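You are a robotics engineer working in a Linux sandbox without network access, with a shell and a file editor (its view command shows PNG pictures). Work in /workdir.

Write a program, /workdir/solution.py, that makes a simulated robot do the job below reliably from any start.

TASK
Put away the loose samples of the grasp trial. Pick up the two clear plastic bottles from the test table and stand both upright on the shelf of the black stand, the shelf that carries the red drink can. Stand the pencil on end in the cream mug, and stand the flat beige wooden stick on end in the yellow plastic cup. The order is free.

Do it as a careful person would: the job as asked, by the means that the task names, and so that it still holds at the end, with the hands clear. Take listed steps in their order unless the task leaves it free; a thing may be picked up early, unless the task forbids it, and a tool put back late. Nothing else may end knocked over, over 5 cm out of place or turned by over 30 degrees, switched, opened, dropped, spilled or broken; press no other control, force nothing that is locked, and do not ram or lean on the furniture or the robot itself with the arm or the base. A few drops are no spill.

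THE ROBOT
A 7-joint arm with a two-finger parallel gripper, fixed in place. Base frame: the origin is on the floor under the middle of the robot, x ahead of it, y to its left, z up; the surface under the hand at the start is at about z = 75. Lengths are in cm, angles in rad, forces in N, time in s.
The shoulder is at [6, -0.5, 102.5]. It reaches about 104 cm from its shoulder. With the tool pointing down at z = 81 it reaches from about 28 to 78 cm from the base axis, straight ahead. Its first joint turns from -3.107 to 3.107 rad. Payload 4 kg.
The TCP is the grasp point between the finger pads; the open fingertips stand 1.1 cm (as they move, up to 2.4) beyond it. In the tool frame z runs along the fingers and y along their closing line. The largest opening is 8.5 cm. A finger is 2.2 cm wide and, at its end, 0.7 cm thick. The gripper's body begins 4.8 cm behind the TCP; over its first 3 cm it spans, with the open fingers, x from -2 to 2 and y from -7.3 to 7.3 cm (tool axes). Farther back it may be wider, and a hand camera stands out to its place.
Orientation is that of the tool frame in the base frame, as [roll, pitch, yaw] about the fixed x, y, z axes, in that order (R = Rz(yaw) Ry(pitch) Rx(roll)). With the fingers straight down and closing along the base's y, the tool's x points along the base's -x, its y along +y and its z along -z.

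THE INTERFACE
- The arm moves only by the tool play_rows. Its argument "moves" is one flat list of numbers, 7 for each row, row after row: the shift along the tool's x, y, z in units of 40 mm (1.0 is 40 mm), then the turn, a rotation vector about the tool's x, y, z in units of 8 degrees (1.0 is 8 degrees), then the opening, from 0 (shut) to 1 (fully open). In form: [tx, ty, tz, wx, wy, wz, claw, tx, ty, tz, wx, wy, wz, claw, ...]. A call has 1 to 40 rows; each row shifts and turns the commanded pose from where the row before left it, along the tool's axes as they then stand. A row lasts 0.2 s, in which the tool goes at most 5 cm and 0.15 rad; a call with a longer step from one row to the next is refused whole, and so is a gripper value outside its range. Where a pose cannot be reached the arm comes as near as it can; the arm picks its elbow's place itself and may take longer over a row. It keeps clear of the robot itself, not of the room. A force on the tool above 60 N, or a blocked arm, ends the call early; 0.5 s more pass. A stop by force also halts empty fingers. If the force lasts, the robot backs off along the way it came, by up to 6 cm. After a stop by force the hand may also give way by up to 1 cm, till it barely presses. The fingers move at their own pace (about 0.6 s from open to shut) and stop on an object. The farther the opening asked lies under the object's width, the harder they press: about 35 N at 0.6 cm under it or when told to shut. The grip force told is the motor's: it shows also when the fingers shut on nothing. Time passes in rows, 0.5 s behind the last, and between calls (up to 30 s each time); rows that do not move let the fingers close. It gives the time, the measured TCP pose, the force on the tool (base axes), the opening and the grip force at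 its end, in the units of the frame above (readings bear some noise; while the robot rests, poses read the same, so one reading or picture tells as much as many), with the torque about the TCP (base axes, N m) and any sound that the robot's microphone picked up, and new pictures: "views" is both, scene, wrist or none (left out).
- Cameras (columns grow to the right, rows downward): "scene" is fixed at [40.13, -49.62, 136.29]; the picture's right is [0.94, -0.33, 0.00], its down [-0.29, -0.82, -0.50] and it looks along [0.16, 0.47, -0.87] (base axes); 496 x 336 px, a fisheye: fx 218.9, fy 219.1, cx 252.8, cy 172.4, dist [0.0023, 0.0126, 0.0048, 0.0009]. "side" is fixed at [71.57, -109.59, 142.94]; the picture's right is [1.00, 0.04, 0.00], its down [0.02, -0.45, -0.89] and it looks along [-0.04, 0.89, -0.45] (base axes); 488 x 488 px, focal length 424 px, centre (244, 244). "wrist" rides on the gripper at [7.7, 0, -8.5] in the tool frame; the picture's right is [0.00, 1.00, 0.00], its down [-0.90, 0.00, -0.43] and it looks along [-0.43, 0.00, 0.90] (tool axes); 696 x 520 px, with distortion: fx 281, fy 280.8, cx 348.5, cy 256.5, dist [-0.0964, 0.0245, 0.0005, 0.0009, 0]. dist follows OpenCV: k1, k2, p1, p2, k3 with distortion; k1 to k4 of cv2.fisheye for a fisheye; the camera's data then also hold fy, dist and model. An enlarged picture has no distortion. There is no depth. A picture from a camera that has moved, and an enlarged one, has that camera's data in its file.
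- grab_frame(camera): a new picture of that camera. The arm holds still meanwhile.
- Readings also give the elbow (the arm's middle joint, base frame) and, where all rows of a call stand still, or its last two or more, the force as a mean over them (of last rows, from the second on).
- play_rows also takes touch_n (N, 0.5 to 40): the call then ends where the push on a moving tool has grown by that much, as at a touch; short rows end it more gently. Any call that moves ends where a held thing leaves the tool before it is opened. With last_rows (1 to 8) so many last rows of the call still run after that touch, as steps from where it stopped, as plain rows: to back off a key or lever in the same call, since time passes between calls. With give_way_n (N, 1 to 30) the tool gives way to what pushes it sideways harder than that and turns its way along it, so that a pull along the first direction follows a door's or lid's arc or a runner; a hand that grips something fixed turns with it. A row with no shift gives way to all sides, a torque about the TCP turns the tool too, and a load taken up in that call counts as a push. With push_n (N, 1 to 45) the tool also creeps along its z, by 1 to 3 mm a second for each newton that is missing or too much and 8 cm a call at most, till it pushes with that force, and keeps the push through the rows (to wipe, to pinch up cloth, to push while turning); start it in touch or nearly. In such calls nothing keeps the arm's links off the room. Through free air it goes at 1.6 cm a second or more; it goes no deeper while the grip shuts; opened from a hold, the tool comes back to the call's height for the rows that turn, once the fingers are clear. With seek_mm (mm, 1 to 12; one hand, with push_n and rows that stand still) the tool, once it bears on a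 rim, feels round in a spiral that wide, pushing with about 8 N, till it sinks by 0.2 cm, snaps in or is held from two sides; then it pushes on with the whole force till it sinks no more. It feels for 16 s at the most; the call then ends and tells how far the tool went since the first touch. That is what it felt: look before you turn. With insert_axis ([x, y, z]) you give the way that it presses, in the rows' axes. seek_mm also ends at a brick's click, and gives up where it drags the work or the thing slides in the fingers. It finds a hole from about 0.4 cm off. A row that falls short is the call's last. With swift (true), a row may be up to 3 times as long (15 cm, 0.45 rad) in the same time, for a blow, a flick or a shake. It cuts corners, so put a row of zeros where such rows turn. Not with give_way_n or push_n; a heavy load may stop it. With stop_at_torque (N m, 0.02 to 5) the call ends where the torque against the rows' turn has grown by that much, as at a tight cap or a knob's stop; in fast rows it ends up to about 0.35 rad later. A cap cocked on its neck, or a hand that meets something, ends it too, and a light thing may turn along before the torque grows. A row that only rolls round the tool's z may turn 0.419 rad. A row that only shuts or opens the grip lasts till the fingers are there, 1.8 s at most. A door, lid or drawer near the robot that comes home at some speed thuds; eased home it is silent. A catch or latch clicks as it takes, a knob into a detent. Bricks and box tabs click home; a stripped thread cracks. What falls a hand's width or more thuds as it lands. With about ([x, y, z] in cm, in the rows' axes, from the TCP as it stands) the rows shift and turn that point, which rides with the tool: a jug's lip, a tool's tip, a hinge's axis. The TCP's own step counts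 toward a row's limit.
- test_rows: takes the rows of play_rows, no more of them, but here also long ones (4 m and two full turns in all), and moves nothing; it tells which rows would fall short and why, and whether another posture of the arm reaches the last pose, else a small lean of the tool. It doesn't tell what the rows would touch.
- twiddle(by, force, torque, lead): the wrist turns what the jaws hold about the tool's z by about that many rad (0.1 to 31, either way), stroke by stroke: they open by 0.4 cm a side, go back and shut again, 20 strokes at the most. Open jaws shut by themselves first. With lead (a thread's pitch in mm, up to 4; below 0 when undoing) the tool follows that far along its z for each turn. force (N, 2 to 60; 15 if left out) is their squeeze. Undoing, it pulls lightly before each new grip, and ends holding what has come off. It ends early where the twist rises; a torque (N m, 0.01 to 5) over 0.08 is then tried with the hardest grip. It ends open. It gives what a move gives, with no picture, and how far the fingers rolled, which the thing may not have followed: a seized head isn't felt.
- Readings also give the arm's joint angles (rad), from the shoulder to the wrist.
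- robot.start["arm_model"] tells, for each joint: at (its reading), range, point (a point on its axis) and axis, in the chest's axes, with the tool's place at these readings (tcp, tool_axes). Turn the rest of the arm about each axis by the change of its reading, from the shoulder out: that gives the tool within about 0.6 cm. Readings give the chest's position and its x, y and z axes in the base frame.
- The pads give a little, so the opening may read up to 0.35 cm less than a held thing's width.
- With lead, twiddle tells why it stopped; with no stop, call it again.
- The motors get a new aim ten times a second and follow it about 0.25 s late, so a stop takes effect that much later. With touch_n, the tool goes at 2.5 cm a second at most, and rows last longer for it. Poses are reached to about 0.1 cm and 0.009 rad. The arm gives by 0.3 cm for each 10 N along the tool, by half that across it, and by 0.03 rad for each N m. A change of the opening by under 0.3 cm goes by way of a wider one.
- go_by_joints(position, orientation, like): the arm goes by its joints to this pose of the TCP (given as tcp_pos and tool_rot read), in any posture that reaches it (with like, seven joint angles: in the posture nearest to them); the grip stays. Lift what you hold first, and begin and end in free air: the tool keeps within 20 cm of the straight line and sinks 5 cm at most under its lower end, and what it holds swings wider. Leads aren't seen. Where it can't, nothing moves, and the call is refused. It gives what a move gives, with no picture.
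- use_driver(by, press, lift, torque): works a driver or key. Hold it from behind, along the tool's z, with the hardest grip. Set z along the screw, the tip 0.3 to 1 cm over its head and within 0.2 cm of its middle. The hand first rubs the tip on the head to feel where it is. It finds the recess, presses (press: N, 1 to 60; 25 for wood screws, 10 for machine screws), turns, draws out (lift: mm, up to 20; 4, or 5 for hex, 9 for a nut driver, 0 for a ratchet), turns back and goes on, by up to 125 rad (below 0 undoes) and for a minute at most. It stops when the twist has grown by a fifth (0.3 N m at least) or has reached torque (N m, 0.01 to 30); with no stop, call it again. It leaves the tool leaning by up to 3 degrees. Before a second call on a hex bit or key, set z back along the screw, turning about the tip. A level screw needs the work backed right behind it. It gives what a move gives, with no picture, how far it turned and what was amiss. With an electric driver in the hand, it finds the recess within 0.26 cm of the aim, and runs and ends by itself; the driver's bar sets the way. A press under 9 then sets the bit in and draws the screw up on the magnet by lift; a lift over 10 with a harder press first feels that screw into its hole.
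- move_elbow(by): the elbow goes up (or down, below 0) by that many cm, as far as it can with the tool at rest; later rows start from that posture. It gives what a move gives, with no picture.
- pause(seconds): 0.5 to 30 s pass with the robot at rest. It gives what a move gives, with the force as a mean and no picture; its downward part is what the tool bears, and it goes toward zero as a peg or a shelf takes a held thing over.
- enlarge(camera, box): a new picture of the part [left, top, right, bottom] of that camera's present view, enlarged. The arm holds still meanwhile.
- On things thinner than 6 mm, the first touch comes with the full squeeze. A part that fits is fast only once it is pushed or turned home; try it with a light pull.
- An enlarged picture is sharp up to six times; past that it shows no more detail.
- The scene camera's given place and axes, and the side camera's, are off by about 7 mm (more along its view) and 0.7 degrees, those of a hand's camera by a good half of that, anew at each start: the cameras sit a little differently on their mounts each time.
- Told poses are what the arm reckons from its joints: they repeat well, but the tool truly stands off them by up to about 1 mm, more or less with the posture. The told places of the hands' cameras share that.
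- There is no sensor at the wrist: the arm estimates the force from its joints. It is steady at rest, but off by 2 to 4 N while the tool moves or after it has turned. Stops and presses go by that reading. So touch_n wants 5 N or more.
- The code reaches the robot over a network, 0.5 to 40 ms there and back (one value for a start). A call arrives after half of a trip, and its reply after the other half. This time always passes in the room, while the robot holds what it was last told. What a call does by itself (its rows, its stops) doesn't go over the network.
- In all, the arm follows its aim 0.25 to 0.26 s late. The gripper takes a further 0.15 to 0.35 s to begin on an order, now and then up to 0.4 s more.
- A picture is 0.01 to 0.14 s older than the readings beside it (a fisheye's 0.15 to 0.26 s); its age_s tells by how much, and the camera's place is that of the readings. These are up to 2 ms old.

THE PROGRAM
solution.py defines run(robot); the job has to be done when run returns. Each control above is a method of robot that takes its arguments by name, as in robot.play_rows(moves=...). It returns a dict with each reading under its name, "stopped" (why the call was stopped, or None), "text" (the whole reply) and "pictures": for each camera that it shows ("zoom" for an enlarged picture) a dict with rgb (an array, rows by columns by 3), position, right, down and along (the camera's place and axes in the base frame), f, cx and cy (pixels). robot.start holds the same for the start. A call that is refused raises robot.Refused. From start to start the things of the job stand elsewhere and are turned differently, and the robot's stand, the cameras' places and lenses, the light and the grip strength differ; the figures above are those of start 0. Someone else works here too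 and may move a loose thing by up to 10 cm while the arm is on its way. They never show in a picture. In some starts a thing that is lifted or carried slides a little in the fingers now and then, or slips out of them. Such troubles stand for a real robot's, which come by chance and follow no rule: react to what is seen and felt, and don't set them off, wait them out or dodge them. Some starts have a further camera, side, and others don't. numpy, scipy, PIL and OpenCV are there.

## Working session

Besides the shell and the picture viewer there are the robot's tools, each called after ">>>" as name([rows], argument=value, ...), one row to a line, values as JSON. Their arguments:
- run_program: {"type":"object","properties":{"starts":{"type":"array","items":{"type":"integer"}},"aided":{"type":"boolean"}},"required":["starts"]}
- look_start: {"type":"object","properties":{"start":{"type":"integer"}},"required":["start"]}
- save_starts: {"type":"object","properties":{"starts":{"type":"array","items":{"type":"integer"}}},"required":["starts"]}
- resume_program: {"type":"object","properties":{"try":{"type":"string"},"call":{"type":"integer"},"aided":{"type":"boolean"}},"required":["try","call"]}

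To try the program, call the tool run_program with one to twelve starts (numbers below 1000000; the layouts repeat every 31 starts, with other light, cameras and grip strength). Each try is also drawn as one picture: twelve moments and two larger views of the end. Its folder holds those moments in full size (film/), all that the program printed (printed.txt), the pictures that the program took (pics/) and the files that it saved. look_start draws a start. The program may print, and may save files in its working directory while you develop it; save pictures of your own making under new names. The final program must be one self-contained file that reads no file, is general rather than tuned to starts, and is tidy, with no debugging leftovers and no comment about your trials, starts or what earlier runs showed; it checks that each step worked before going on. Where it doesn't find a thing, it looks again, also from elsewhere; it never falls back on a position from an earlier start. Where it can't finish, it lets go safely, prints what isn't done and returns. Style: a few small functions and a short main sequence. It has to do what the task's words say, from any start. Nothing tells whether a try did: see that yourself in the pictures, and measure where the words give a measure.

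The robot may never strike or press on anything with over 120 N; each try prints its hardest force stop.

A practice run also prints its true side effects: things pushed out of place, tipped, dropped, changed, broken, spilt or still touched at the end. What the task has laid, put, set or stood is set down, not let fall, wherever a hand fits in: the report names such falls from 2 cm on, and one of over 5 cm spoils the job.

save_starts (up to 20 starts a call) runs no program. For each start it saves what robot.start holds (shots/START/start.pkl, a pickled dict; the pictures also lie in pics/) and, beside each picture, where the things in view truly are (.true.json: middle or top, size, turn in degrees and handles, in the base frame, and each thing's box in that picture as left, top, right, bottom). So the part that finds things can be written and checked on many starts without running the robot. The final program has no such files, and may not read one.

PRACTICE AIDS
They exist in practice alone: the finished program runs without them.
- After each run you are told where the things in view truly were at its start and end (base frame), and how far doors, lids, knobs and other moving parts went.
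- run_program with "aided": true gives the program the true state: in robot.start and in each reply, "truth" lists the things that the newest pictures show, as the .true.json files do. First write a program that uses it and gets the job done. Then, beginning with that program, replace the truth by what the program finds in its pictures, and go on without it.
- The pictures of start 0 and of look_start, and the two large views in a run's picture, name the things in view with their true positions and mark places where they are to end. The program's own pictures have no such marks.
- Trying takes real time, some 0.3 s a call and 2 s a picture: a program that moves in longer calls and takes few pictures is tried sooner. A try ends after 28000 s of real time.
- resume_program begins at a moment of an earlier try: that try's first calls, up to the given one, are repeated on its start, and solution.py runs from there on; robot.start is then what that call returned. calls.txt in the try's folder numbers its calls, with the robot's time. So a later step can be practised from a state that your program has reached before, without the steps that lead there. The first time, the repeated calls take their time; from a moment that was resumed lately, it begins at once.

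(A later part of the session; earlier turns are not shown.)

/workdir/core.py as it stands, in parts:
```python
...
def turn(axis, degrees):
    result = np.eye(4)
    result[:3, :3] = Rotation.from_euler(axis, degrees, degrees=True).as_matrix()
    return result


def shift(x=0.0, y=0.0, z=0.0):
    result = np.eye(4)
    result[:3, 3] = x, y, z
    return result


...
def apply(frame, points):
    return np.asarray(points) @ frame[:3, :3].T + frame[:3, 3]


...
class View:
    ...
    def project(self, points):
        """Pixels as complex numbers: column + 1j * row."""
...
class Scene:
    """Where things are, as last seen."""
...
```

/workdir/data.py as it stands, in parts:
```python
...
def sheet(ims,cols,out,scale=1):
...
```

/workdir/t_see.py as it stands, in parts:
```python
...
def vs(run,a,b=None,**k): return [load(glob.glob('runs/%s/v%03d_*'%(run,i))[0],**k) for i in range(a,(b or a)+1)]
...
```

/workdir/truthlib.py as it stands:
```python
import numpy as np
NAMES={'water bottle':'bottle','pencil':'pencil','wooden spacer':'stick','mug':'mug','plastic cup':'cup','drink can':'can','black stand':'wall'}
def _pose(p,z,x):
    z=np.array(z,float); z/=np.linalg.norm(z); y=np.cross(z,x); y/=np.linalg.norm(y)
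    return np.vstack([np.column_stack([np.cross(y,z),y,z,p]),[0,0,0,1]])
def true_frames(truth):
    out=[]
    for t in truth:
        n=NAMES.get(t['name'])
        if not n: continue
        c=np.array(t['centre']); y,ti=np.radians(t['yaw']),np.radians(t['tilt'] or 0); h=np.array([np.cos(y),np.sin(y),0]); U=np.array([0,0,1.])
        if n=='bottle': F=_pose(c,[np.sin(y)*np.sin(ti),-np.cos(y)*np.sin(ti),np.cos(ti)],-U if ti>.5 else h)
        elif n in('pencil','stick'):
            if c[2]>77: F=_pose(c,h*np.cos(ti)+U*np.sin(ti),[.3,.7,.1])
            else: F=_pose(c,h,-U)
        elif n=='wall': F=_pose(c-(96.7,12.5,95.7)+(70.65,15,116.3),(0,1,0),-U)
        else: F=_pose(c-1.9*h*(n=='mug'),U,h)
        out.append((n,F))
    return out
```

```bash
cd /workdir && cat parts/c_task.py && cat parts/dev.py && cat t_plan.py
```

```text
# ---------------------------------------------------------------- the scene

def lookout(bearing, reach, height, lean=0, roll=0):
    """A pose of the hand over the table, leaning outwards, with the camera on the far side."""
    return (turn("z", bearing) @ shift(reach, 0, TABLE + height) @ turn("y", -lean)
            @ pose(z=-UP) @ turn("z", roll))


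def prism_of(match):
    thing, centre, axis = match.thing, match.frame[:3, 3], match.frame[:3, 2]
    if axis[2] > 0.5:
        return Prism(centre, centre[2] + thing.length / 2, thing.width / 2)
    return Prism(centre, centre[2] + thing.height / 2, thing.width / 2,
                 np.arctan2(axis[1], axis[0]), ((thing.length - thing.width) / 2, 0))


class Scene:
    """Where things are, as last seen."""

    LOOKOUTS = [lookout(35, 46, 47, 4), lookout(-5, 44, 47, 4), lookout(-50, 48, 47, 4),
                lookout(-30, 68, 45, 28), pose((52, -32, 127), (0.7, 0.35, -0.55), UP)]
    OTHER_LOOKOUTS = [pose((59, -35, 124), (0.65, 0.5, -0.45), UP), lookout(-35, 58, 38, -5, 155),
                      lookout(-25, 52, 35, 0, 90), lookout(20, 44, 40, 0, 90)]
    # The stand and what is built up round it: x range, y range and height in the stand's frame.
    FIXTURES = {"end wall": ((0, 1.3), (0, 30), WALL.height),
                "shelf": ((0, 53), (0, 30), SHELF - TABLE),
                "base plate": ((0, 53), (-5, 0), 2),
                "far wall and computer": ((51.5, 70), (-60, 30), 50),
                "overhanging desk": ((7, 70), (-120, -54), 50),
                "rail and power supply": ((-18, 70), (-120, -56), 13),
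                "toys": ((-24, 70), (48, 120), 9),
                "signal box": ((-24, -20), (-30, -19), 2.5),
                "power box": ((-24, -20), (-54, -43), 2.5)}

    def __init__(self, arm):
        self.arm, self.stand = arm, None
        self.landmarks, self.loose, self.shelved, self.filled = {}, [], [], []
        pictures = self.tour(self.LOOKOUTS + self.OTHER_LOOKOUTS)
        self.white = table_colour(pictures)
        self.mount = mount_error([View(picture, self.white) for picture in pictures])
        self.interpret(pictures)

    def picture(self):
        return self.arm.robot.grab_frame(camera="wrist")["pictures"]["wrist"]

    def look(self):
        return View(self.picture(), self.white, self.mount)

    def tour(self, lookouts):
        pictures = []
        for place in lookouts:
            if self.arm.reaches([place], self.obstacles()):
                self.arm.begin([[place]], self.obstacles())
                pictures.append(self.picture())
        return pictures

    def survey(self):
        """Look round, and from further places too if anything is not accounted for."""
        pictures = self.tour(self.LOOKOUTS)
        if not self.interpret(pictures):
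            self.interpret(pictures + self.tour(self.OTHER_LOOKOUTS))

    def interpret(self, pictures):
        """Take the state of things from these pictures; tells whether all were found."""
        views = [View(picture, self.white, self.mount) for picture in pictures]
        if self.stand is None:
            self.stand = find_stand(views)
        for thing, level in (MUG, TABLE), (CUP, TABLE), (CAN, SHELF):
            for match in locate(views, thing, (level, True))[:1]:
                self.landmarks[thing.name] = by_handle(views, match) if thing is MUG else match
        self.loose, self.shelved, self.filled = [], [], []
        for match in locate(views, BOTTLE, *itertools.product((TABLE, SHELF), (False, True)))[:2]:
            on_shelf = match.frame[2, 3] > SHELF + BOTTLE.height
            (self.shelved if on_shelf else self.loose).append(cap_first(views, match))
        self.loose.sort(key=lambda match: np.hypot(*match.frame[:2, 3]))
        for sample in PENCIL, STICK:
            vessel = self.landmarks.get(VESSELS[sample.name].name)
            if vessel and stands_in(views, sample, vessel) > LIKELY:
                self.filled.append(vessel.thing.name)
            else:
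                self.loose += locate(views, sample, (TABLE, False))[:1]
        return (self.stand is not None and len(self.landmarks) == 3
                and len(self.loose + self.shelved + self.filled) == 4)

    def obstacles(self):
        prisms = [prism_of(match) for match in [*self.landmarks.values(), *self.loose, *self.shelved]]
        for name in self.filled:
            prisms.append(Prism(self.landmarks[name].frame[:3, 3], TABLE + 16.5, 6))
        if MUG.name in self.landmarks:
            prisms.append(block(self.landmarks[MUG.name].frame, (0, 7.8), (-1.2, 1.2), 8.7))
        if self.stand is None:
            return prisms + [block(np.eye(4), (66, 130), (-22, 40), WALL.height),
                             Prism((0, 0), TABLE + 22, 300)]
        return prisms + [block(self.stand, *extent) for extent in self.FIXTURES.values()]

    def goals(self, sample):
        """The poses in which a sample may be set down, and a penalty for each."""
        if sample.name in VESSELS:
            vessel = self.landmarks.get(VESSELS[sample.name].name)
            if vessel is None:
                raise Setback(f"the {VESSELS[sample.name].name} is not to be seen")
            spot = shift(*vessel.frame[:2, 3], TABLE + VESSEL_FLOOR + sample.length / 2)
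            return [spot @ turn("z", heading) for heading in range(0, 360, 15)], 0.0
        goals, penalties, obstacles = [], [], self.obstacles()
        for along, inward in itertools.product(np.arange(7, 33, 2), (5, 7, 11)):
            spot = apply(self.stand, (along, inward, SHELF - TABLE + sample.length / 2))
            gap = min(distance(prism, spot) for prism in obstacles) - sample.width / 2
            for heading in range(0, 91, 10) if gap > 1.5 else ():
                goals.append(shift(*spot) @ turn("z", heading))
                penalties.append(6 / min(gap, 6) + 0.3 * abs(along - (12 if self.shelved else 25)))
        return goals, np.array(penalties)

    def undone(self):
        return ["a bottle does not stand on the shelf"] * (2 - len(self.shelved)) + [
            f"the {name} does not stand in the {vessel.name}"
            for name, vessel in VESSELS.items() if vessel.name not in self.filled]


# ---------------------------------------------------------------- the job

def hold_for(sample, lean):
    """The tool's pose in a sample's frame: near its top and leaning that way, camera footwards."""
    if sample.name in VESSELS:
        height = VESSELS[sample.name].length + 2.7 - VESSEL_FLOOR - sample.length / 2
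        room = sample.height / 2 - 0.15 - 1.1 * np.sin(np.radians(lean))  # over the table
        back = fingertip(sample.width) - room / np.cos(np.radians(lean))
    else:
        height, back = 9.5, 0.9  # by the cap, since the thin body would not bear the grip
    return shift(z=height) @ turn("y", 90 + lean) @ shift(z=-back)


def placing_stroke(sample, goal, hold):
    """Tool poses: to look from, over the goal, at the goal and drawn back."""
    there = [goal @ hold, goal @ hold @ shift(z=-4), goal @ hold @ shift(z=-8)]
    if sample.name in VESSELS:
        return [goal @ shift(-9, 6, 14) @ hold_for(sample, 45), goal @ shift(z=12) @ hold, *there]
    return [goal @ shift(z=4.5) @ hold, goal @ shift(z=3) @ hold, *there]


def hover_over(scene, match):
    """Go near a sample, in line for a grasp that also serves to put it away."""
    arm, sample, obstacles = scene.arm, match.thing, scene.obstacles()
    if sample.name in VESSELS:
        spins, leans = [np.eye(4), turn("x", 180)], (25, 15, 35, 45, 8)
    else:
        rolls = range(0, 360, 15) if match.frame[2, 2] > 0.5 else range(-40, 41, 5)
        spins, leans = [turn("z", roll) for roll in rolls], (10, 3, -4, 18, 26, 34, 42)
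    goals, extra = scene.goals(sample)
    options, strokes, penalties = [], [], []
    for lean in leans:
        hold = hold_for(sample, lean)
        placing = arm.rate([placing_stroke(sample, goal, hold) for goal in goals], obstacles)[0]
        for spin in spins:
            grasp = match.frame @ spin @ hold
            options.append((spin, hold))
            strokes.append([grasp @ shift(z=-HOVER), grasp @ shift(z=-4), grasp, shift(z=3) @ grasp])
            penalties.append(min(placing + extra) + abs(lean - leans[0]) / 15 + 8 * grasp[2, 1] ** 2)
    return options[arm.begin(strokes, obstacles, np.array(penalties), avoid=[prism_of(match)])]


def pick_up(scene, match):
    """Grasp a sample and lift it; returns it as seen from near, and the hold on it."""
    arm = scene.arm
    width = CAP_WIDTH if match.thing is BOTTLE else match.thing.width
    arm.grip(width + 1.7)
    spin, hold = hover_over(scene, match)
    view = scene.look()
    match = fit([view], match.thing, match.frame, (1.2, 1.2, 0, 0, 0, 5 * (match.frame[2, 2] < 0.5)))
    if match.score < SURE:
        raise Setback("it is not where it was seen")
    if match.thing is BOTTLE:
        match = by_cap(view, match)
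    grasp = match.frame @ spin @ hold
    arm.go(grasp @ shift(z=-7))
    arm.feel(grasp, early=0.5)
    arm.grip(0)
    if abs(arm.width - width) > 0.55:
        raise Setback("the fingers did not shut on it")
    near = fit([scene.look()], match.thing, match.frame)
    if near.score < LIKELY or apart(near.frame, match.frame) > 1.5:
        raise Setback("it has moved")
    arm.origin = arm.tool, (match.thing, hold)
    arm.go(shift(z=3) @ grasp)
    arm.go(shift(z=2) @ grasp @ shift(z=-HOVER))
    return match.thing, hold


def carry(scene, sample, hold):
    """Bring the held sample near its goal; returns the goal and the hold as they are seen there."""
    arm = scene.arm
    for _ in range(3):
        goals, penalties = scene.goals(sample)
        strokes = [placing_stroke(sample, goal, hold) for goal in goals]
        best = arm.begin(strokes, scene.obstacles(), penalties, load=(sample, hold))
        view = scene.look()
        if sample.name in VESSELS:
            _, vessel, frame = scene.landmarks[VESSELS[sample.name].name]
            seen = max([fit([view], vessel, frame, (1.2, 1.2, 0, 0, 0, 0)), *view.find(vessel, TABLE, True)],
                       key=lambda match: match.score)
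            if seen.score < SURE:
                raise Setback(f"the {vessel.name} is not where it was seen")
            scene.landmarks[vessel.name] = seen._replace(frame=pose(seen.frame[:3, 3], UP, frame[:3, 0]))
        goal = scene.goals(sample)[0][best]
        if apart(goal, goals[best]) < 2 and arm.reaches(placing_stroke(sample, goal, hold), scene.obstacles()):
            return goal, hold
    raise Setback("things keep shifting")


def set_down(scene, sample, goal, hold):
    arm = scene.arm
    arm.go(placing_stroke(sample, goal, hold)[1])
    arm.feel(goal @ hold, early=1.8, beyond=0.4 if sample is PENCIL else 1.2)
    if sample.name in VESSELS:
        _, vessel, frame = scene.landmarks[VESSELS[sample.name].name]
        seen = fit([scene.look()], vessel, frame, (1.2, 1.2, 0, 0, 0, 0))
        if seen.score < LIKELY or apart(seen.frame, frame) > 2:
            raise Setback(f"it is not inside the {vessel.name}")
    if sample is PENCIL:  # lean it towards the rim, so that it does not fall against it
        foot = goal @ shift(z=-sample.length / 2)
        arm.go(foot @ turn("y", 13) @ np.linalg.inv(foot) @ arm.tool)
    scene.loose.append(Match(1.0, sample, arm.tool @ np.linalg.inv(hold)))
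    arm.let_go()


def recover(scene):
    """Free the hand, laying back what it has lifted."""
    arm = scene.arm
    if arm.holds() and arm.origin:
        grasp, load = arm.origin
        try:
            arm.line(shift(z=np.clip(TABLE + 25 - arm.tool[2, 3], 3, 12)) @ arm.tool)
            arm.begin([[grasp @ shift(z=-HOVER), grasp]], scene.obstacles(), load=load)
            arm.go(shift(z=3) @ grasp)
            arm.feel(grasp, early=2.5)
        except Setback:
            if arm.holds():
                arm.line(shift(z=TABLE - arm.tool[2, 3]) @ arm.tool, touch_n=6)
    if arm.opening < FULL_OPENING:
        arm.let_go()


def run(robot):
    scene = Scene(Arm(robot))
    tries = {BOTTLE.name: 8, PENCIL.name: 5, STICK.name: 5}
    while scene.stand is not None:
        waiting = [match for match in scene.loose if tries[match.thing.name]]
        if not waiting:
            break
        match = waiting[0]
        tries[match.thing.name] -= 1
        scene.loose = [other for other in scene.loose if other is not match]
        try:
            sample, hold = pick_up(scene, match)
            set_down(scene, sample, *carry(scene, sample, hold))
        except Setback as setback:
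            print(f"Setback with the {match.thing.name}: {setback}.")
            recover(scene)
        scene.survey()
    print("Not done: " + "; ".join(scene.undone()) if scene.undone() else "All samples are put away.")


# ---- development harness
import pickle as _pk, time as _time, traceback as _tb
np.set_printoptions(precision=2,suppress=True,linewidth=200)
_log=open('log.txt','w'); _S=dict(clock=0,n=0,truth=[],t0=_time.process_time())
def log(*a): print('%6.1f'%_S['clock'],*a,file=_log,flush=True)
#TRUTHLIB
def _err(m):
    c=m.frame[:3,3]; T=[F for n,F in _S['truth'] if n==m.thing.name]
    if not T: return ''
    F=min(T,key=lambda F:np.linalg.norm(F[:3,3]-c))
    return 'err %s ang %.1f'%(c-F[:3,3],np.degrees(np.arccos(min(1,abs(F[:3,2]@m.frame[:3,2])))))
def _track(rep):
    T=shift(*rep['tcp_pos']); T[:3,:3]=Rotation.from_euler('xyz',rep['tool_rot']).as_matrix()
    held=_S['arm'].opening==0 and rep['gripper_width']>.4; new={}
    if not held: _S['ref']=None
    for t in rep['truth']:
        n=NAMES.get(t['name'])
        if not n: continue
        c=np.array(t['centre']); new.setdefault(n,[]).append(c); h=apply(np.linalg.inv(T),c)
        if held and n in('bottle','pencil','stick') and np.linalg.norm(h)<11.5 and abs(h[1])<2:
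            if _S.get('ref') is None: _S['ref']=_S['ref0']=h; log('INHAND',n,h,t['tilt'])
            elif np.linalg.norm(h-_S['ref'])>.3: _S['ref']=h; log('SLID',n,h-_S['ref0'],'tilt',t['tilt'],'tool z',T[:3,2],'tcp',T[:3,3])
        elif n in _S.get('old',{}) and min(np.linalg.norm(c-o) for o in _S['old'][n])>.4: log('MOVED',n,c,t['yaw'],t['tilt'],t['foot_top_z'],'tcp',T[:3,3])
    for n in new: _S.setdefault('old',{})[n]=new[n]+_S.get('old',{}).get(n,[])[:400]
class _Robot:
    def __init__(s,r): s.r=r; s.start=r.start; s.Refused=r.Refused
    def __getattr__(s,name):
        def call(**k):
            try: rep=getattr(s.r,name)(**k)
            except s.Refused as e: log('REFUSED',name,str(e)[:60]); raise
            _S['clock']=rep.get('clock',_S['clock'])
            if rep.get('stopped') or rep.get('heard'): log('STOP',name,str(rep.get('stopped'))[:50],rep.get('heard'),rep.get('tcp_pos'))
            if name=='go_by_joints' and abs(np.subtract(rep['joint angles'],k['like'])).max()>.3 and not rep['stopped']: log('JOINTS OFF',rep['joint angles'],np.array(k['like']))
            try:
                if 'truth' in rep: _S['truth']=true_frames(rep['truth']); _S['last']={**_S.get('last',{}),**rep}; _track(_S['last'])
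            except Exception as e: log('harness',repr(e))
            if name=='grab_frame':
                tag=[f.name for f in _tb.extract_stack() if f.name in('tour','pick_up','carry','set_down','placed')][-1]; _S['n']+=1
                p=dict(rep['pictures']['wrist']); p['png']=cv2.imencode('.png',p.pop('rgb'))[1]
                _pk.dump(dict(tag=tag,pic=p,tool=_S['arm'].tool,truth=rep.get('truth',[]),clock=_S['clock']),open('v%03d_%s.pkl'%(_S['n'],tag),'wb'))
            return rep
        return call
_fit=fit
def fit(views,thing,frame,*a):
    m=_fit(views,thing,frame,*a); who=_tb.extract_stack()[-2].name
    if who not in('find','find_stand'):
        d=np.linalg.inv(frame)@m.frame
        log('fit',who,'v%d'%_S['n'],thing.name,'%.2f'%m.score,'d',d[:3,3],'%.1f'%np.degrees(np.arccos(min(1,d[2,2]))),_err(m) if who!='stands_in' else '')
    return m
_interpret=Scene.interpret
def interpret(s,pics):
    t=_time.process_time(); r=_interpret(s,pics)
    _pk.dump((s.white,s.mount),open('cal.pkl','wb'))
    f=lambda m:'%s %.2f %s'%(m.thing.name,m.score,m.frame[:3,3].round(1))
    log('SURVEY v%d'%_S['n'],len(pics),r,'%.0fs'%(_time.process_time()-t),'stand',None if s.stand is None else (s.stand[:2,3],s.stand[1,0].round(3)),'|',*map(f,s.landmarks.values()),'| loose',*map(f,s.loose),'| shelved',*map(f,s.shelved),s.filled)
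    return r
Scene.interpret=interpret
_grip=Arm.grip
def grip(s,o):
    _grip(s,o)
    if o==0: log('shut',s.width,s.tool[:3,3],s.tool[:3,2])
Arm.grip=grip
_init=Arm.__init__
def init(s,r): _S['arm']=s; _init(s,r)
Arm.__init__=init
_sb=Setback.__init__
Setback.__init__=lambda s,*a:(log('SETBACK',*a),_sb(s,*a))[1]
_run=run
def run(robot):
    _run(_Robot(robot)); log('cpu %.0f'%(_time.process_time()-_S['t0']))
_set_down=set_down
def placed(scene): scene.picture()
def set_down(scene,*a): _set_down(scene,*a); placed(scene)
from core import *
from truthlib import true_frames
import pickle,json,glob,sys,time
np.set_printoptions(precision=1,suppress=True,linewidth=200)
TH=dict(bottle=BOTTLE,pencil=PENCIL,stick=STICK,mug=MUG,cup=CUP)
class Fake(Arm):
    def swing(s,q):
        s.joints=q; _,_,t,a=s.planner.forward(q[None]); s.tool=shift(*t[0]); s.tool[:3,:3]=a[0]; s.n+=1
def scene_of(i):
    class R: start=pickle.load(open('shots/%d/start.pkl'%i,'rb'))
    arm=Fake(R); arm.n=0; sc=Scene.__new__(Scene); sc.arm=arm; sc.landmarks,sc.loose,sc.shelved,sc.filled={},[],[],[]
    T={}
    for j in (i,i+31):
      for f in glob.glob('shots/%d/pics/*.true.json'%j):
        d=json.load(open(f)); d=d if isinstance(d,list) else d['things']
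        for n,F in true_frames(d): T[n]=F
    sc.stand=shift(*T['wall'][:3,3]-(.65,15,41.3))
    for n in('mug','cup'): sc.landmarks[n]=Match(1,TH[n],T[n])
    sc.landmarks['can']=Match(1,CAN,sc.stand@shift(18,13.1,31.7))
    sc.loose=[Match(1,BOTTLE,sc.stand@shift(x,y,3.1)@turn('z',a)@turn('y',90)) for x,y,a in((-.6,-34.9,149),(13.1,-19.7,-111))]+[Match(1,TH[n],T[n]) for n in('pencil','stick')]
    return sc
def attempt(sc,m):
    arm=sc.arm; sc.loose=[o for o in sc.loose if o is not m]
    arm.opening=arm.width=8.5; arm.begin([[sc.LOOKOUTS[-1]]],sc.obstacles())
    w=CAP_WIDTH if m.thing is BOTTLE else m.thing.width; arm.opening=arm.width=w+1.7
    spin,hold=hover_over(sc,m)[:2]; arm.opening=0; arm.width=w; arm.n=0
    goals,pen=sc.goals(m.thing); b=arm.begin([placing_stroke(m.thing,g,hold) for g in goals],sc.obstacles(),pen,load=(m.thing,hold))
    if m.thing is BOTTLE: sc.shelved.append(Match(1,BOTTLE,goals[b]))
    else: sc.filled.append(VESSELS[m.thing.name].name)
    return '%s l%.0f n%d'%(m.thing.name[0],-np.degrees(np.arcsin(hold[2,2])),arm.n)
if __name__=='__main__':
  for i in range(int(sys.argv[1]),31,2):
    try: sc=scene_of(i)
    except KeyError as e: print(i,'no truth',e); continue
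    out=[]; t=time.time()
    for m in list(sc.loose):
        try: out.append(attempt(sc,m))
        except Setback as e: out.append('FAIL %s %s %s %s'%(m.thing.name,e,m.frame[:2,3],m.frame[:2,2]))
    print(i,out,'%.0fs'%(time.time()-t))
```

>>> run_program(starts=[0,28], aided=true)

```text
start 0: the program ran to its end; ended at 493 s after 242 calls; force stops 0; side effects: none; picture: runs/012_start0/film.png
truly, at the start (base frame, cm): water bottle middle [69.4, -34.9, 78.1], turned -121.0 degrees; black stand shelf top [96.8, 14.8, 100.6], turned -90.0 degrees; water bottle middle [83.1, -19.7, 78.1], turned -21.0 degrees; pencil middle [26.2, 11.1, 75.5], turned -144.0 degrees; mug middle [60.8, 30.3, 79.7], turned -168.0 degrees; black stand middle [96.7, 12.5, 95.7], turned -90.0 degrees; wooden spacer middle [29.6, -44.7, 75.9], turned -88.0 degrees; plastic cup middle [57.7, 9.3, 80.0], turned 91.0 degrees
truly, at the end (base frame, cm): water bottle middle [95.3, 4.9, 110.7], turned 146.0 degrees; black stand shelf top [96.8, 14.8, 100.6], turned -90.0 degrees; water bottle middle [81.5, 4.7, 110.7], turned 89.0 degrees; pencil middle [63.9, 30.4, 82.2], turned 175.0 degrees; mug middle [60.8, 30.3, 79.7], turned -168.0 degrees; black stand middle [96.7, 12.5, 95.7], turned -90.0 degrees; wooden spacer middle [57.7, 9.0, 82.7], turned 96.0 degrees; plastic cup middle [57.7, 9.3, 80.0], turned 91.0 degrees
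truly, parts that move: remote dimmer button slides from 0 (shut) to 1 (open) mm: -0 at the start, -0 to -0 on the way, -0 at the end; rail carriage slides from 0 (shut) to 90 (open) mm: 0 at the start, 0 to 0 on the way, 0 at the end
Setback with the pencil: no clear posture of the arm reaches there.
Setback with the pencil: no clear posture of the arm reaches there.
Setback with the pencil: no clear posture of the arm reaches there.
Setback with the pencil: no clear posture of the arm reaches there.
Not done: the pencil does not stand in the mug

start 28: the program ran to its end; ended at 581 s after 304 calls; force stops 0; side effects: none; picture: runs/012_start28/film.png
truly, at the start (base frame, cm): water bottle middle [69.4, -34.9, 78.1], turned -121.0 degrees; black stand shelf top [96.8, 14.8, 100.6], turned -90.0 degrees; water bottle middle [83.1, -19.7, 78.1], turned -21.0 degrees; pencil middle [33.7, -7.9, 75.5], turned 64.0 degrees; mug middle [41.6, 27.3, 79.7], turned -159.0 degrees; black stand middle [96.7, 12.5, 95.7], turned -90.0 degrees; wooden spacer middle [43.8, -24.2, 75.9], turned -98.0 degrees; plastic cup middle [63.1, 7.8, 80.0], turned -173.0 degrees
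truly, at the end (base frame, cm): water bottle middle [95.0, 4.8, 110.7], turned 145.0 degrees; black stand shelf top [96.8, 14.8, 100.6], turned -90.0 degrees; water bottle middle [80.8, 5.0, 110.7], turned 91.0 degrees; pencil middle [42.5, 29.2, 82.2], turned -68.0 degrees; mug middle [41.6, 27.3, 79.7], turned -159.0 degrees; black stand middle [96.7, 12.5, 95.7], turned -90.0 degrees; wooden spacer middle [43.8, -24.2, 75.9], turned -98.0 degrees; plastic cup middle [63.1, 7.8, 80.0], turned -173.0 degrees
truly, parts that move: rail carriage slides from 0 (shut) to 90 (open) mm: 0 at the start, 0 to 0 on the way, 0 at the end
Setback with the pencil: the fingers did not shut on it.
Setback with the stick: something is in the way.
Setback with the stick: something is in the way.
Setback with the stick: something is in the way.
Setback with the stick: something is in the way.
Setback with the stick: something is in the way.
Not done: the stick does not stand in the cup
```

```bash
cd /workdir && cat t_see.py data.py truthlib.py; nproc; ls runs | tail -30
```

```text
from core import *
from data import *
from truthlib import true_frames
import sys,time,os
np.set_printoptions(precision=2,suppress=True,linewidth=200)
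TH=dict(bottle=BOTTLE,pencil=PENCIL,stick=STICK,mug=MUG,cup=CUP,can=CAN,wall=WALL_EDGE)
def cal(run):
    if os.path.exists(run+'/cal.pkl'): return pickle.load(open(run+'/cal.pkl','rb'))
    return table_colour([view(f)['pic'] for f in sorted(glob.glob(run+'/v*.pkl'))[:4]]),nudge(np.load(run+'/cal.npy'))
def load(f,**k):
    v=view(f); w=View(v['pic'],*cal(os.path.dirname(f)),**k); w.v=v; w.name=f[5:-4]; w.truth=true_frames(v['truth']); return w
def views(tags,runs='*',**k):
    for f in sorted(glob.glob('runs/'+runs+'/v*.pkl')):
        if f.split('/')[-1][5:-4] in tags: yield load(f,**k)
def vs(run,a,b=None,**k): return [load(glob.glob('runs/%s/v%03d_*'%(run,i))[0],**k) for i in range(a,(b or a)+1)]
def draw(w,thing,F,im=None,col=(255,0,255)):
    im=w.v['pic']['rgb'].copy() if im is None else im
    for p in w.project(apply(F,w.probes(thing,F).mean((0,1)))):
        if 0<=p.real<695 and 0<=p.imag<519: cv2.circle(im,(int(p.real+.5),int(p.imag+.5)),1,col,-1)
    return im
def crop(w,thing,F,im,n=200):
    p=w.project(apply(F,thing.shape)); c=p.mean(); r=int(abs(p-c).max()*1.25)+5
    return cv2.resize(cv2.getRectSubPix(im,(2*r,2*r),(float(round(c.real))+.5,float(round(c.imag))+.5)),(n,n),interpolation=cv2.INTER_AREA)
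import pickle,glob,cv2,numpy as np
def view(f):
    v=pickle.load(open(f,'rb')); v['pic']['rgb']=cv2.imdecode(v['pic'].pop('png'),1); v['file']=f; return v
def files(tag,run='*'): return sorted(glob.glob(f'runs/{run}/v*_{tag}.pkl'))
def sheet(ims,cols,out,scale=1):
    ims=[cv2.resize(m,None,fx=scale,fy=scale,interpolation=cv2.INTER_AREA if scale<1 else cv2.INTER_CUBIC) for m in ims]
    h=max(m.shape[0] for m in ims); w=max(m.shape[1] for m in ims)
    S=np.zeros((h*((len(ims)+cols-1)//cols),w*cols,3),'u1')
    for i,m in enumerate(ims):
        if m.ndim==2: m=np.dstack([m]*3)
        S[i//cols*h:i//cols*h+m.shape[0],i%cols*w:i%cols*w+m.shape[1]]=m
    cv2.imwrite(out,S[...,::-1])
import numpy as np
NAMES={'water bottle':'bottle','pencil':'pencil','wooden spacer':'stick','mug':'mug','plastic cup':'cup','drink can':'can','black stand':'wall'}
def _pose(p,z,x):
    z=np.array(z,float); z/=np.linalg.norm(z); y=np.cross(z,x); y/=np.linalg.norm(y)
    return np.vstack([np.column_stack([np.cross(y,z),y,z,p]),[0,0,0,1]])
def true_frames(truth):
    out=[]
    for t in truth:
        n=NAMES.get(t['name'])
        if not n: continue
        c=np.array(t['centre']); y,ti=np.radians(t['yaw']),np.radians(t['tilt'] or 0); h=np.array([np.cos(y),np.sin(y),0]); U=np.array([0,0,1.])
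        if n=='bottle': F=_pose(c,[np.sin(y)*np.sin(ti),-np.cos(y)*np.sin(ti),np.cos(ti)],-U if ti>.5 else h)
        elif n in('pencil','stick'):
            if c[2]>77: F=_pose(c,h*np.cos(ti)+U*np.sin(ti),[.3,.7,.1])
            else: F=_pose(c,h,-U)
        elif n=='wall': F=_pose(c-(96.7,12.5,95.7)+(70.65,15,116.3),(0,1,0),-U)
        else: F=_pose(c-1.9*h*(n=='mug'),U,h)
        out.append((n,F))
    return out
2
003_start0
004_start0
005_start0
006_start0
007_start0
008_start1
008_start10
008_start16
008_start2
008_start3
008_start4
008_start5
008_start6
009_start10
009_start2
009_start3
009_start7
010_start0
010_start2
012_start0
012_start28
```

```bash
cd /workdir && cut -c1-260 runs/012_start0/log.txt | head -70; echo; cut -c1-260 runs/012_start28/log.txt | sed -n 18,70p
```

```text
  47.6 fit stands_in v9 pencil 0.12 d [-1.61 -1.1  -1.36] 23.9 
  47.6 fit stands_in v9 stick 0.13 d [ 0.25  3.98 -0.77] 23.1 
  47.6 SURVEY v9 9 True 18s stand (array([70.46, -0.63]), np.float64(0.019)) | mug 0.91 [62.6 30.8 79.8] cup 0.93 [57.8  9.4 80. ] can 0.87 [ 88.   13.4 106.7] | loose bottle 0.95 [ 70.  -35.2  78.1] bottle 0.89 [ 82.9 -20.5  78.1] pencil 0.88 [25.9 10.8 75.4]
  76.1 fit pick_up v10 bottle 0.96 d [0.   0.05 0.03] 0.5 err [ 0.5  -0.29  0.  ] ang 0.4
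  84.0 INHAND bottle [9.64 0.04 2.62] 91
  84.0 shut 3.0 [ 60.96 -29.72  79.05] [ 0.16 -0.09 -0.98]
  84.0 fit pick_up v11 bottle 0.85 d [0.   0.05 0.09] 0.4 err [-0.32  0.26 -0.1 ] ang 1.0
 103.7 STOP play_rows stopped in row 15: the force on the tool changed b None [94.66, 4.26, 120.72]
 131.4 fit stands_in v18 pencil 0.12 d [-1.71 -2.43 -0.31] 23.6 
 131.4 fit stands_in v18 stick 0.10 d [-0.05  4.34 -0.47] 24.9 
 131.4 SURVEY v18 5 True 9s stand (array([70.46, -0.63]), np.float64(0.019)) | mug 0.90 [62.6 30.8 79.8] cup 0.89 [57.8  9.3 80. ] can 0.87 [ 87.9  13.4 106.7] | loose bottle 0.86 [ 82.8 -20.3  78.1] pencil 0.82 [26.2 11.2 75.4] stick 0.90 [ 29.6 -44.8  75.9] 
 147.7 fit pick_up v19 bottle 0.92 d [ 0.   -0.01  0.14] 1.0 err [-0.34 -0.73  0.  ] ang 1.2
 155.0 INHAND bottle [9.61 0.1  2.66] 90
 155.0 shut 3.0 [ 79.49 -29.01  79.11] [ 0.3   0.07 -0.95]
 155.0 fit pick_up v20 bottle 0.91 d [0.   0.19 0.05] 1.5 err [-0.09 -0.22 -0.1 ] ang 1.3
 161.0 REFUSED go_by_joints it found no way there; nothing moved
 177.3 STOP play_rows stopped in row 13: the force on the tool changed b None [80.89, 3.85, 120.66]
 205.4 fit stands_in v27 pencil 0.17 d [-1.33 -1.35 -1.4 ] 25.3 
 205.4 fit stands_in v27 stick 0.11 d [ 0.    4.39 -1.25] 26.9 
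 205.4 SURVEY v27 5 True 8s stand (array([70.46, -0.63]), np.float64(0.019)) | mug 0.90 [62.6 30.8 79.8] cup 0.89 [58.   9.1 80. ] can 0.87 [ 87.9  13.4 106.7] | loose pencil 0.83 [26.3 11.3 75.4] stick 0.90 [ 29.6 -44.8  75.9] | shelved bottle 0.86 [ 94.3   4
 223.3 fit pick_up v28 pencil 0.91 d [ 0.   -0.18  0.1 ] 0.3 err [ 0.3   0.14 -0.05] ang 0.4
 230.5 INHAND pencil [ 3.74 -0.02  4.37] 1
 230.5 shut 0.88 [30.42 14.23 77.84] [-0.34 -0.26 -0.9 ]
 230.5 fit pick_up v29 pencil 0.96 d [ 0.    0.05 -0.34] 0.9 err [-0.   -0.02 -0.05] ang 0.3
 238.9 fit carry v30 mug 0.85 d [0.2  0.03 0.  ] 0.0 err [-0.25  0.02  0.05] ang 0.0
 249.5 STOP play_rows stopped in row 14: the force on the tool changed b None [60.32, 31.4, 88.75]
 249.5 fit set_down v31 mug 0.76 d [-0.6   0.01  0.  ] 0.0 err [0.36 0.12 0.05] ang 0.0
 252.3 MOVED pencil [63.9 30.4 82.2] 175.0 54 [75.5, 88.9] tcp [63.17 30.5  88.84]
 275.3 fit stands_in v37 pencil 0.32 d [ 0.87 -0.19 -0.16] 7.0 
 275.3 fit stands_in v37 stick 0.11 d [-0.12  4.32 -0.75] 28.0 
 275.3 SURVEY v37 5 True 9s stand (array([70.46, -0.63]), np.float64(0.019)) | mug 0.83 [62.7 30.8 79.8] cup 0.89 [57.8  9.3 80. ] can 0.87 [ 87.9  13.4 106.7] | loose pencil 0.72 [66.5 30.4 75.4] stick 0.90 [ 29.6 -44.7  75.9] | shelved bottle 0.86 [ 94.4   4
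 285.4 SETBACK no clear posture of the arm reaches there
 311.3 fit stands_in v42 pencil 0.33 d [ 0.96 -0.21 -0.24] 6.7 
 311.3 fit stands_in v42 stick 0.10 d [ 0.17  4.43 -1.25] 25.0 
 311.3 SURVEY v42 5 True 9s stand (array([70.46, -0.63]), np.float64(0.019)) | mug 0.83 [62.7 30.8 79.8] cup 0.90 [57.8  9.3 80. ] can 0.87 [ 87.9  13.4 106.7] | loose pencil 0.71 [67.7 36.6 75.4] stick 0.90 [ 29.6 -44.8  75.9] | shelved bottle 0.86 [ 94.3   4
 321.2 SETBACK no clear posture of the arm reaches there
 346.4 fit stands_in v47 pencil 0.27 d [-2.28 -0.24 -0.45] 14.4 
 346.4 fit stands_in v47 stick 0.11 d [ 0.79  3.91 -1.05] 29.0 
 346.4 SURVEY v47 5 True 9s stand (array([70.46, -0.63]), np.float64(0.019)) | mug 0.83 [62.6 30.7 79.8] cup 0.89 [57.8  9.3 80. ] can 0.87 [ 87.9  13.4 106.7] | loose pencil 0.71 [69.6 37.9 75.4] stick 0.89 [ 29.6 -44.8  75.9] | shelved bottle 0.85 [ 94.2   4
 356.6 SETBACK no clear posture of the arm reaches there
 382.3 fit stands_in v52 pencil 0.28 d [ 0.05 -0.34  0.14] 1.4 
 382.3 fit stands_in v52 stick 0.11 d [ 0.35  4.34 -1.02] 24.5 
 382.3 SURVEY v52 5 True 8s stand (array([70.46, -0.63]), np.float64(0.019)) | mug 0.83 [62.7 30.8 79.8] cup 0.89 [57.8  9.3 80. ] can 0.87 [ 87.9  13.4 106.7] | loose pencil 0.72 [67.6 36.6 75.4] stick 0.89 [ 29.6 -44.8  75.9] | shelved bottle 0.86 [ 94.3   4
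 391.9 SETBACK no clear posture of the arm reaches there
 419.9 fit stands_in v57 pencil 0.32 d [ 0.76 -0.1  -0.37] 8.8 
 419.9 fit stands_in v57 stick 0.10 d [-0.07  4.18 -0.72] 29.2 
 419.9 SURVEY v57 5 True 8s stand (array([70.46, -0.63]), np.float64(0.019)) | mug 0.83 [62.6 30.8 79.8] cup 0.89 [57.8  9.3 80. ] can 0.87 [ 87.9  13.4 106.7] | loose pencil 0.73 [66.7 30.4 75.4] stick 0.90 [ 29.6 -44.8  75.9] | shelved bottle 0.85 [ 94.3   4
 440.7 fit pick_up v58 stick 0.95 d [ 0.   -0.12  0.21] 0.3 err [0.07 0.15 0.  ] ang 0.4
 447.8 INHAND stick [4.55 0.05 4.1 ] 0
 447.8 shut 2.2 [ 29.4  -38.75  77.7 ] [ 0.02 -0.42 -0.91]
 447.8 fit pick_up v59 stick 0.97 d [ 0.   -0.08  0.02] 0.3 err [0.14 0.07 0.  ] ang 0.3
 457.4 fit carry v60 cup 0.93 d [-0.07  0.06  0.  ] 0.0 err [ 0.05 -0.1   0.  ] ang 0.0
 467.6 STOP play_rows stopped in row 14: the force on the tool changed b None [56.77, 7.51, 88.58]
 467.6 fit set_down v61 cup 0.94 d [ 0.15 -0.2   0.  ] 0.0 err [0.19 0.08 0.  ] ang 0.0
 493.1 fit stands_in v67 pencil 0.32 d [ 0.9  -0.23 -0.09] 6.3 
 493.1 fit stands_in v67 stick 0.54 d [-0.2  -0.46 -0.03] 2.4 
 493.1 SURVEY v67 5 True 8s stand (array([70.46, -0.63]), np.float64(0.019)) | mug 0.83 [62.7 30.8 79.8] cup 0.89 [57.9  9.3 80. ] can 0.87 [ 87.9  13.4 106.7] | loose pencil 0.72 [66.6 30.4 75.4] | shelved bottle 0.85 [ 94.2   4.1 110.8] bottle 0.74 [ 82.4   
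 493.1 cpu 98

 197.1 fit stands_in v27 pencil 0.11 d [-1.41 -1.59 -0.06] 5.2 
 197.1 fit stands_in v27 stick 0.09 d [ 3.49 -1.41 -0.58] 20.7 
 197.1 SURVEY v27 5 True 7s stand (array([70.29, -0.34]), np.float64(0.016)) | mug 0.73 [42.9 27.9 79.8] cup 0.88 [63.5  8.1 80. ] can 0.84 [ 88.1  13.7 106.7] | loose pencil 0.83 [33.6 -7.5 75.4] stick 0.84 [ 43.8 -24.1  75.9] | shelved bottle 0.86 [ 94.4   4
 218.8 fit pick_up v28 pencil 0.89 d [ 0.   -0.15 -0.29] 0.0 err [-0.05  0.04 -0.05] ang 0.1
 223.2 MOVED pencil [ 37.  -12.4  75.5] 63.0 0 [75.0, 75.9] tcp [35.95 -3.05 78.7 ]
 226.0 shut 0.0 [35.88 -3.5  77.76] [-0.19 -0.38 -0.91]
 226.0 SETBACK the fingers did not shut on it
 254.3 fit stands_in v33 pencil 0.16 d [ 2.7   1.66 -0.02] 16.9 
 254.3 fit stands_in v33 stick 0.11 d [ 3.42  0.01 -0.17] 21.6 
 254.3 SURVEY v33 5 True 8s stand (array([70.29, -0.34]), np.float64(0.016)) | mug 0.73 [42.9 28.  79.8] cup 0.88 [63.4  8.  80. ] can 0.84 [ 88.1  13.7 106.7] | loose pencil 0.84 [ 36.9 -12.2  75.4] stick 0.84 [ 43.8 -24.1  75.9] | shelved bottle 0.86 [ 94.4 
 270.1 fit pick_up v34 pencil 0.88 d [ 0.   -0.15 -0.47] 0.6 err [-0.2  -0.28 -0.05] ang 0.2
 277.0 INHAND pencil [ 3.81 -0.01  4.25] 1
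 277.0 shut 0.88 [ 34.58 -17.05  77.76] [ 0.2   0.37 -0.91]
 277.0 fit pick_up v35 pencil 0.92 d [0.   0.01 0.51] 0.0 err [ 0.03  0.18 -0.05] ang 0.2
 291.7 fit carry v36 mug 0.76 d [-0.23 -0.06  0.  ] 0.0 err [-0.24  0.15  0.05] ang 0.0
 301.9 STOP play_rows stopped in row 11: the force on the tool changed b None [43.73, 25.97, 88.86]
 301.9 fit set_down v37 mug 0.68 d [ 0.22 -0.24  0.  ] 0.0 err [-0.53  0.31  0.05] ang 0.0
 304.6 MOVED pencil [42.5 29.2 82.2] -68.0 79 [75.5, 88.9] tcp [42.91 28.91 89.07]
 328.6 fit stands_in v43 pencil 0.56 d [-0.91  1.91 -0.35] 11.9 
 328.6 fit stands_in v43 stick 0.10 d [ 3.97 -4.09 -1.56] 32.6 
 328.6 SURVEY v43 5 True 6s stand (array([70.29, -0.34]), np.float64(0.016)) | mug 0.67 [42.9 28.  79.8] cup 0.88 [63.1  8.  80. ] can 0.84 [ 88.1  13.7 106.7] | loose stick 0.84 [ 43.8 -24.1  75.9] | shelved bottle 0.86 [ 94.3   4.2 110.8] bottle 0.73 [ 81.8 
 341.2 fit pick_up v44 stick 0.93 d [ 0.   -0.03 -0.26] 0.1 err [-0.05 -0.16  0.  ] ang 0.5
 346.8 STOP play_rows stopped in row 3: the force on the tool changed by None [42.75, -31.69, 78.43]
 350.1 STOP play_rows stopped in row 4: the force on the tool changed by None [42.75, -31.69, 78.39]
 350.8 SETBACK something is in the way
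 379.9 fit stands_in v49 pencil 0.54 d [-0.97  2.25 -0.27] 9.8 
 379.9 fit stands_in v49 stick 0.09 d [ 2.86 -2.72 -0.34] 18.1 
 379.9 SURVEY v49 5 True 7s stand (array([70.29, -0.34]), np.float64(0.016)) | mug 0.65 [42.9 28.1 79.8] cup 0.87 [63.5  8.3 80. ] can 0.84 [ 88.1  13.7 106.7] | loose stick 0.84 [ 43.8 -24.1  75.9] | shelved bottle 0.86 [ 94.3   4.2 110.8] bottle 0.74 [ 81.8 
 392.6 fit pick_up v50 stick 0.93 d [ 0.   -0.02 -0.25] 0.0 err [-0.02 -0.12  0.  ] ang 0.5
 398.2 STOP play_rows stopped in row 4: the force on the tool changed by None [42.8, -31.68, 78.46]
 401.5 STOP play_rows stopped in row 4: the force on the tool changed by None [42.81, -31.64, 78.47]
 403.0 SETBACK something is in the way
 429.9 fit stands_in v55 pencil 0.53 d [-0.98  1.92 -0.33] 12.1 
 429.9 fit stands_in v55 stick 0.10 d [ 3.15 -0.45 -1.07] 33.4 
 429.9 SURVEY v55 5 True 6s stand (array([70.29, -0.34]), np.float64(0.016)) | mug 0.64 [42.9 28.  79.8] cup 0.88 [63.5  8.1 80. ] can 0.84 [ 88.1  13.7 106.7] | loose stick 0.84 [ 43.9 -24.1  75.9] | shelved bottle 0.86 [ 94.3   4.1 110.8] bottle 0.74 [ 81.7 
 442.1 fit pick_up v56 stick 0.93 d [ 0.    0.09 -0.26] 0.1 err [-0.07 -0.16  0.  ] ang 0.6
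 447.7 STOP play_rows stopped in row 3: the force on the tool changed by None [42.76, -31.69, 78.41]
 450.9 STOP play_rows stopped in row 4: the force on the tool changed by None [42.75, -31.64, 78.44]
 451.6 SETBACK something is in the way
 479.8 fit stands_in v61 pencil 0.55 d [-1.01  2.   -0.34] 11.6 
 479.8 fit stands_in v61 stick 0.10 d [ 3.72 -0.11 -0.46] 25.2 
 479.8 SURVEY v61 5 True 7s stand (array([70.29, -0.34]), np.float64(0.016)) | mug 0.66 [42.9 28.  79.8] cup 0.88 [63.1  8.1 80. ] can 0.84 [ 88.1  13.7 106.7] | loose stick 0.84 [ 43.8 -24.1  75.9] | shelved bottle 0.86 [ 94.3   4.1 110.8] bottle 0.74 [ 81.8 
 492.8 fit pick_up v62 stick 0.93 d [ 0.    0.02 -0.31] 0.1 err [-0.05 -0.18  0.  ] ang 0.6
 498.2 STOP play_rows stopped in row 4: the force on the tool changed by None [42.81, -31.75, 78.36]
 501.4 STOP play_rows stopped in row 4: the force on the tool changed by None [42.79, -31.69, 78.38]
 502.1 SETBACK something is in the way
 529.8 fit stands_in v67 pencil 0.56 d [-0.91  1.85 -0.3 ] 12.0 
 529.8 fit stands_in v67 stick 0.10 d [ 3.19 -0.39 -1.28] 34.4 
 529.8 SURVEY v67 5 True 7s stand (array([70.29, -0.34]), np.float64(0.016)) | mug 0.65 [42.9 28.1 79.8] cup 0.88 [63.5  8.1 80. ] can 0.84 [ 88.1  13.7 106.7] | loose stick 0.85 [ 43.8 -24.1  75.9] | shelved bottle 0.86 [ 94.3   4.2 110.8] bottle 0.73 [ 81.8 
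 543.8 fit pick_up v68 stick 0.93 d [ 0.    0.03 -0.26] 0.0 err [-0.06 -0.16  0.  ] ang 0.4
 549.4 STOP play_rows stopped in row 3: the force on the tool changed by None [42.8, -31.67, 78.42]
 552.5 STOP play_rows stopped in row 3: the force on the tool changed by None [42.76, -31.63, 78.46]
 553.2 SETBACK something is in the way
```

View /workdir/runs/012_start28/film.png

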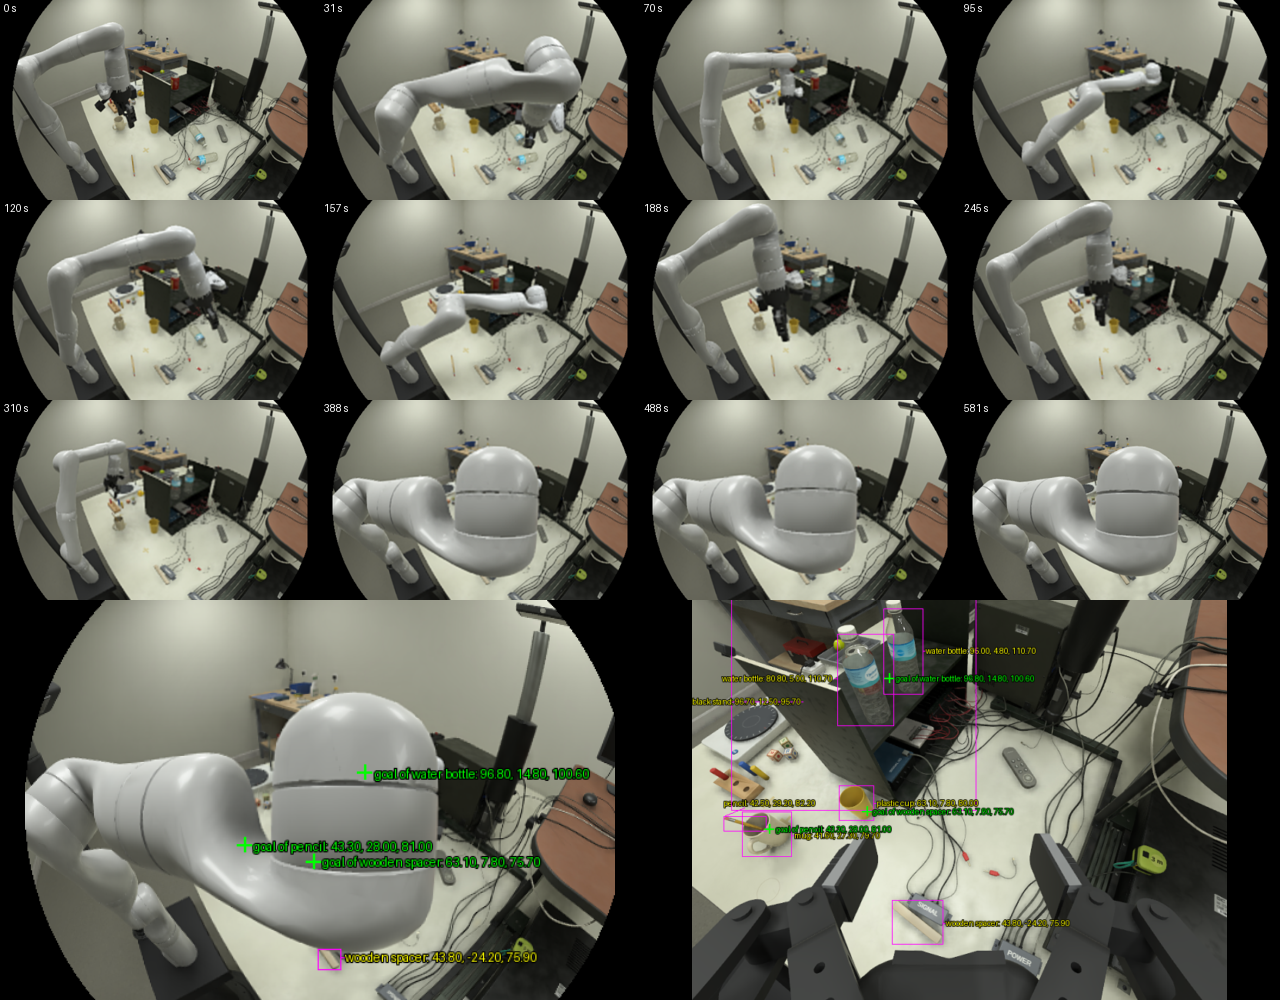

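```bash
cd /workdir && cat > t1.py <<'E'
from t_see import *
ws=vs('012_start28',44)+vs('012_start28',7,8)+vs('012_start28',38)
st=shift(70.29,-.34,75)@turn('z',np.degrees(.016))
ims=[]
for w in ws:
    im=cv2.resize(w.v['pic']['rgb'],None,fx=3,fy=3,interpolation=cv2.INTER_CUBIC)
    for n in('signal box','power box'):
        xs,ys,h=Scene.FIXTURES[n]
        for z,c in((0,(0,255,0)),(h,(255,0,0))):
            p=w.project(apply(st,[(xs[0],ys[0],z),(xs[1],ys[0],z),(xs[1],ys[1],z),(xs[0],ys[1],z)]))
            cv2.polylines(im,[np.int32(np.c_[p.real*3+1,p.imag*3+1])],True,c,1)
    c=w.project(apply(st,(-22,-27,1)))*3
    r=500 if w is ws[0] else 250
    ims.append(cv2.resize(cv2.getRectSubPix(im,(2*r,2*r),(c.real,c.imag)),(600,600),interpolation=cv2.INTER_AREA) if w is not ws[-1] else w.v['pic']['rgb'][:,48:648])
sheet(ims,2,'pics/a.png')
E
python3 t1.py; grep -h -o '"name": "[^"]*"' shots/*/pics/*.true.json | sort | uniq -c
```

```text
    120 "name": "black stand shelf"
    120 "name": "black stand"
    120 "name": "mug"
    120 "name": "pencil"
    120 "name": "plastic cup"
    240 "name": "water bottle"
    120 "name": "wooden spacer"/workdir/t1.py:11: RuntimeWarning: invalid value encountered in cast
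  cv2.polylines(im,[np.int32(np.c_[p.real*3+1,p.imag*3+1])],True,c,1)
```

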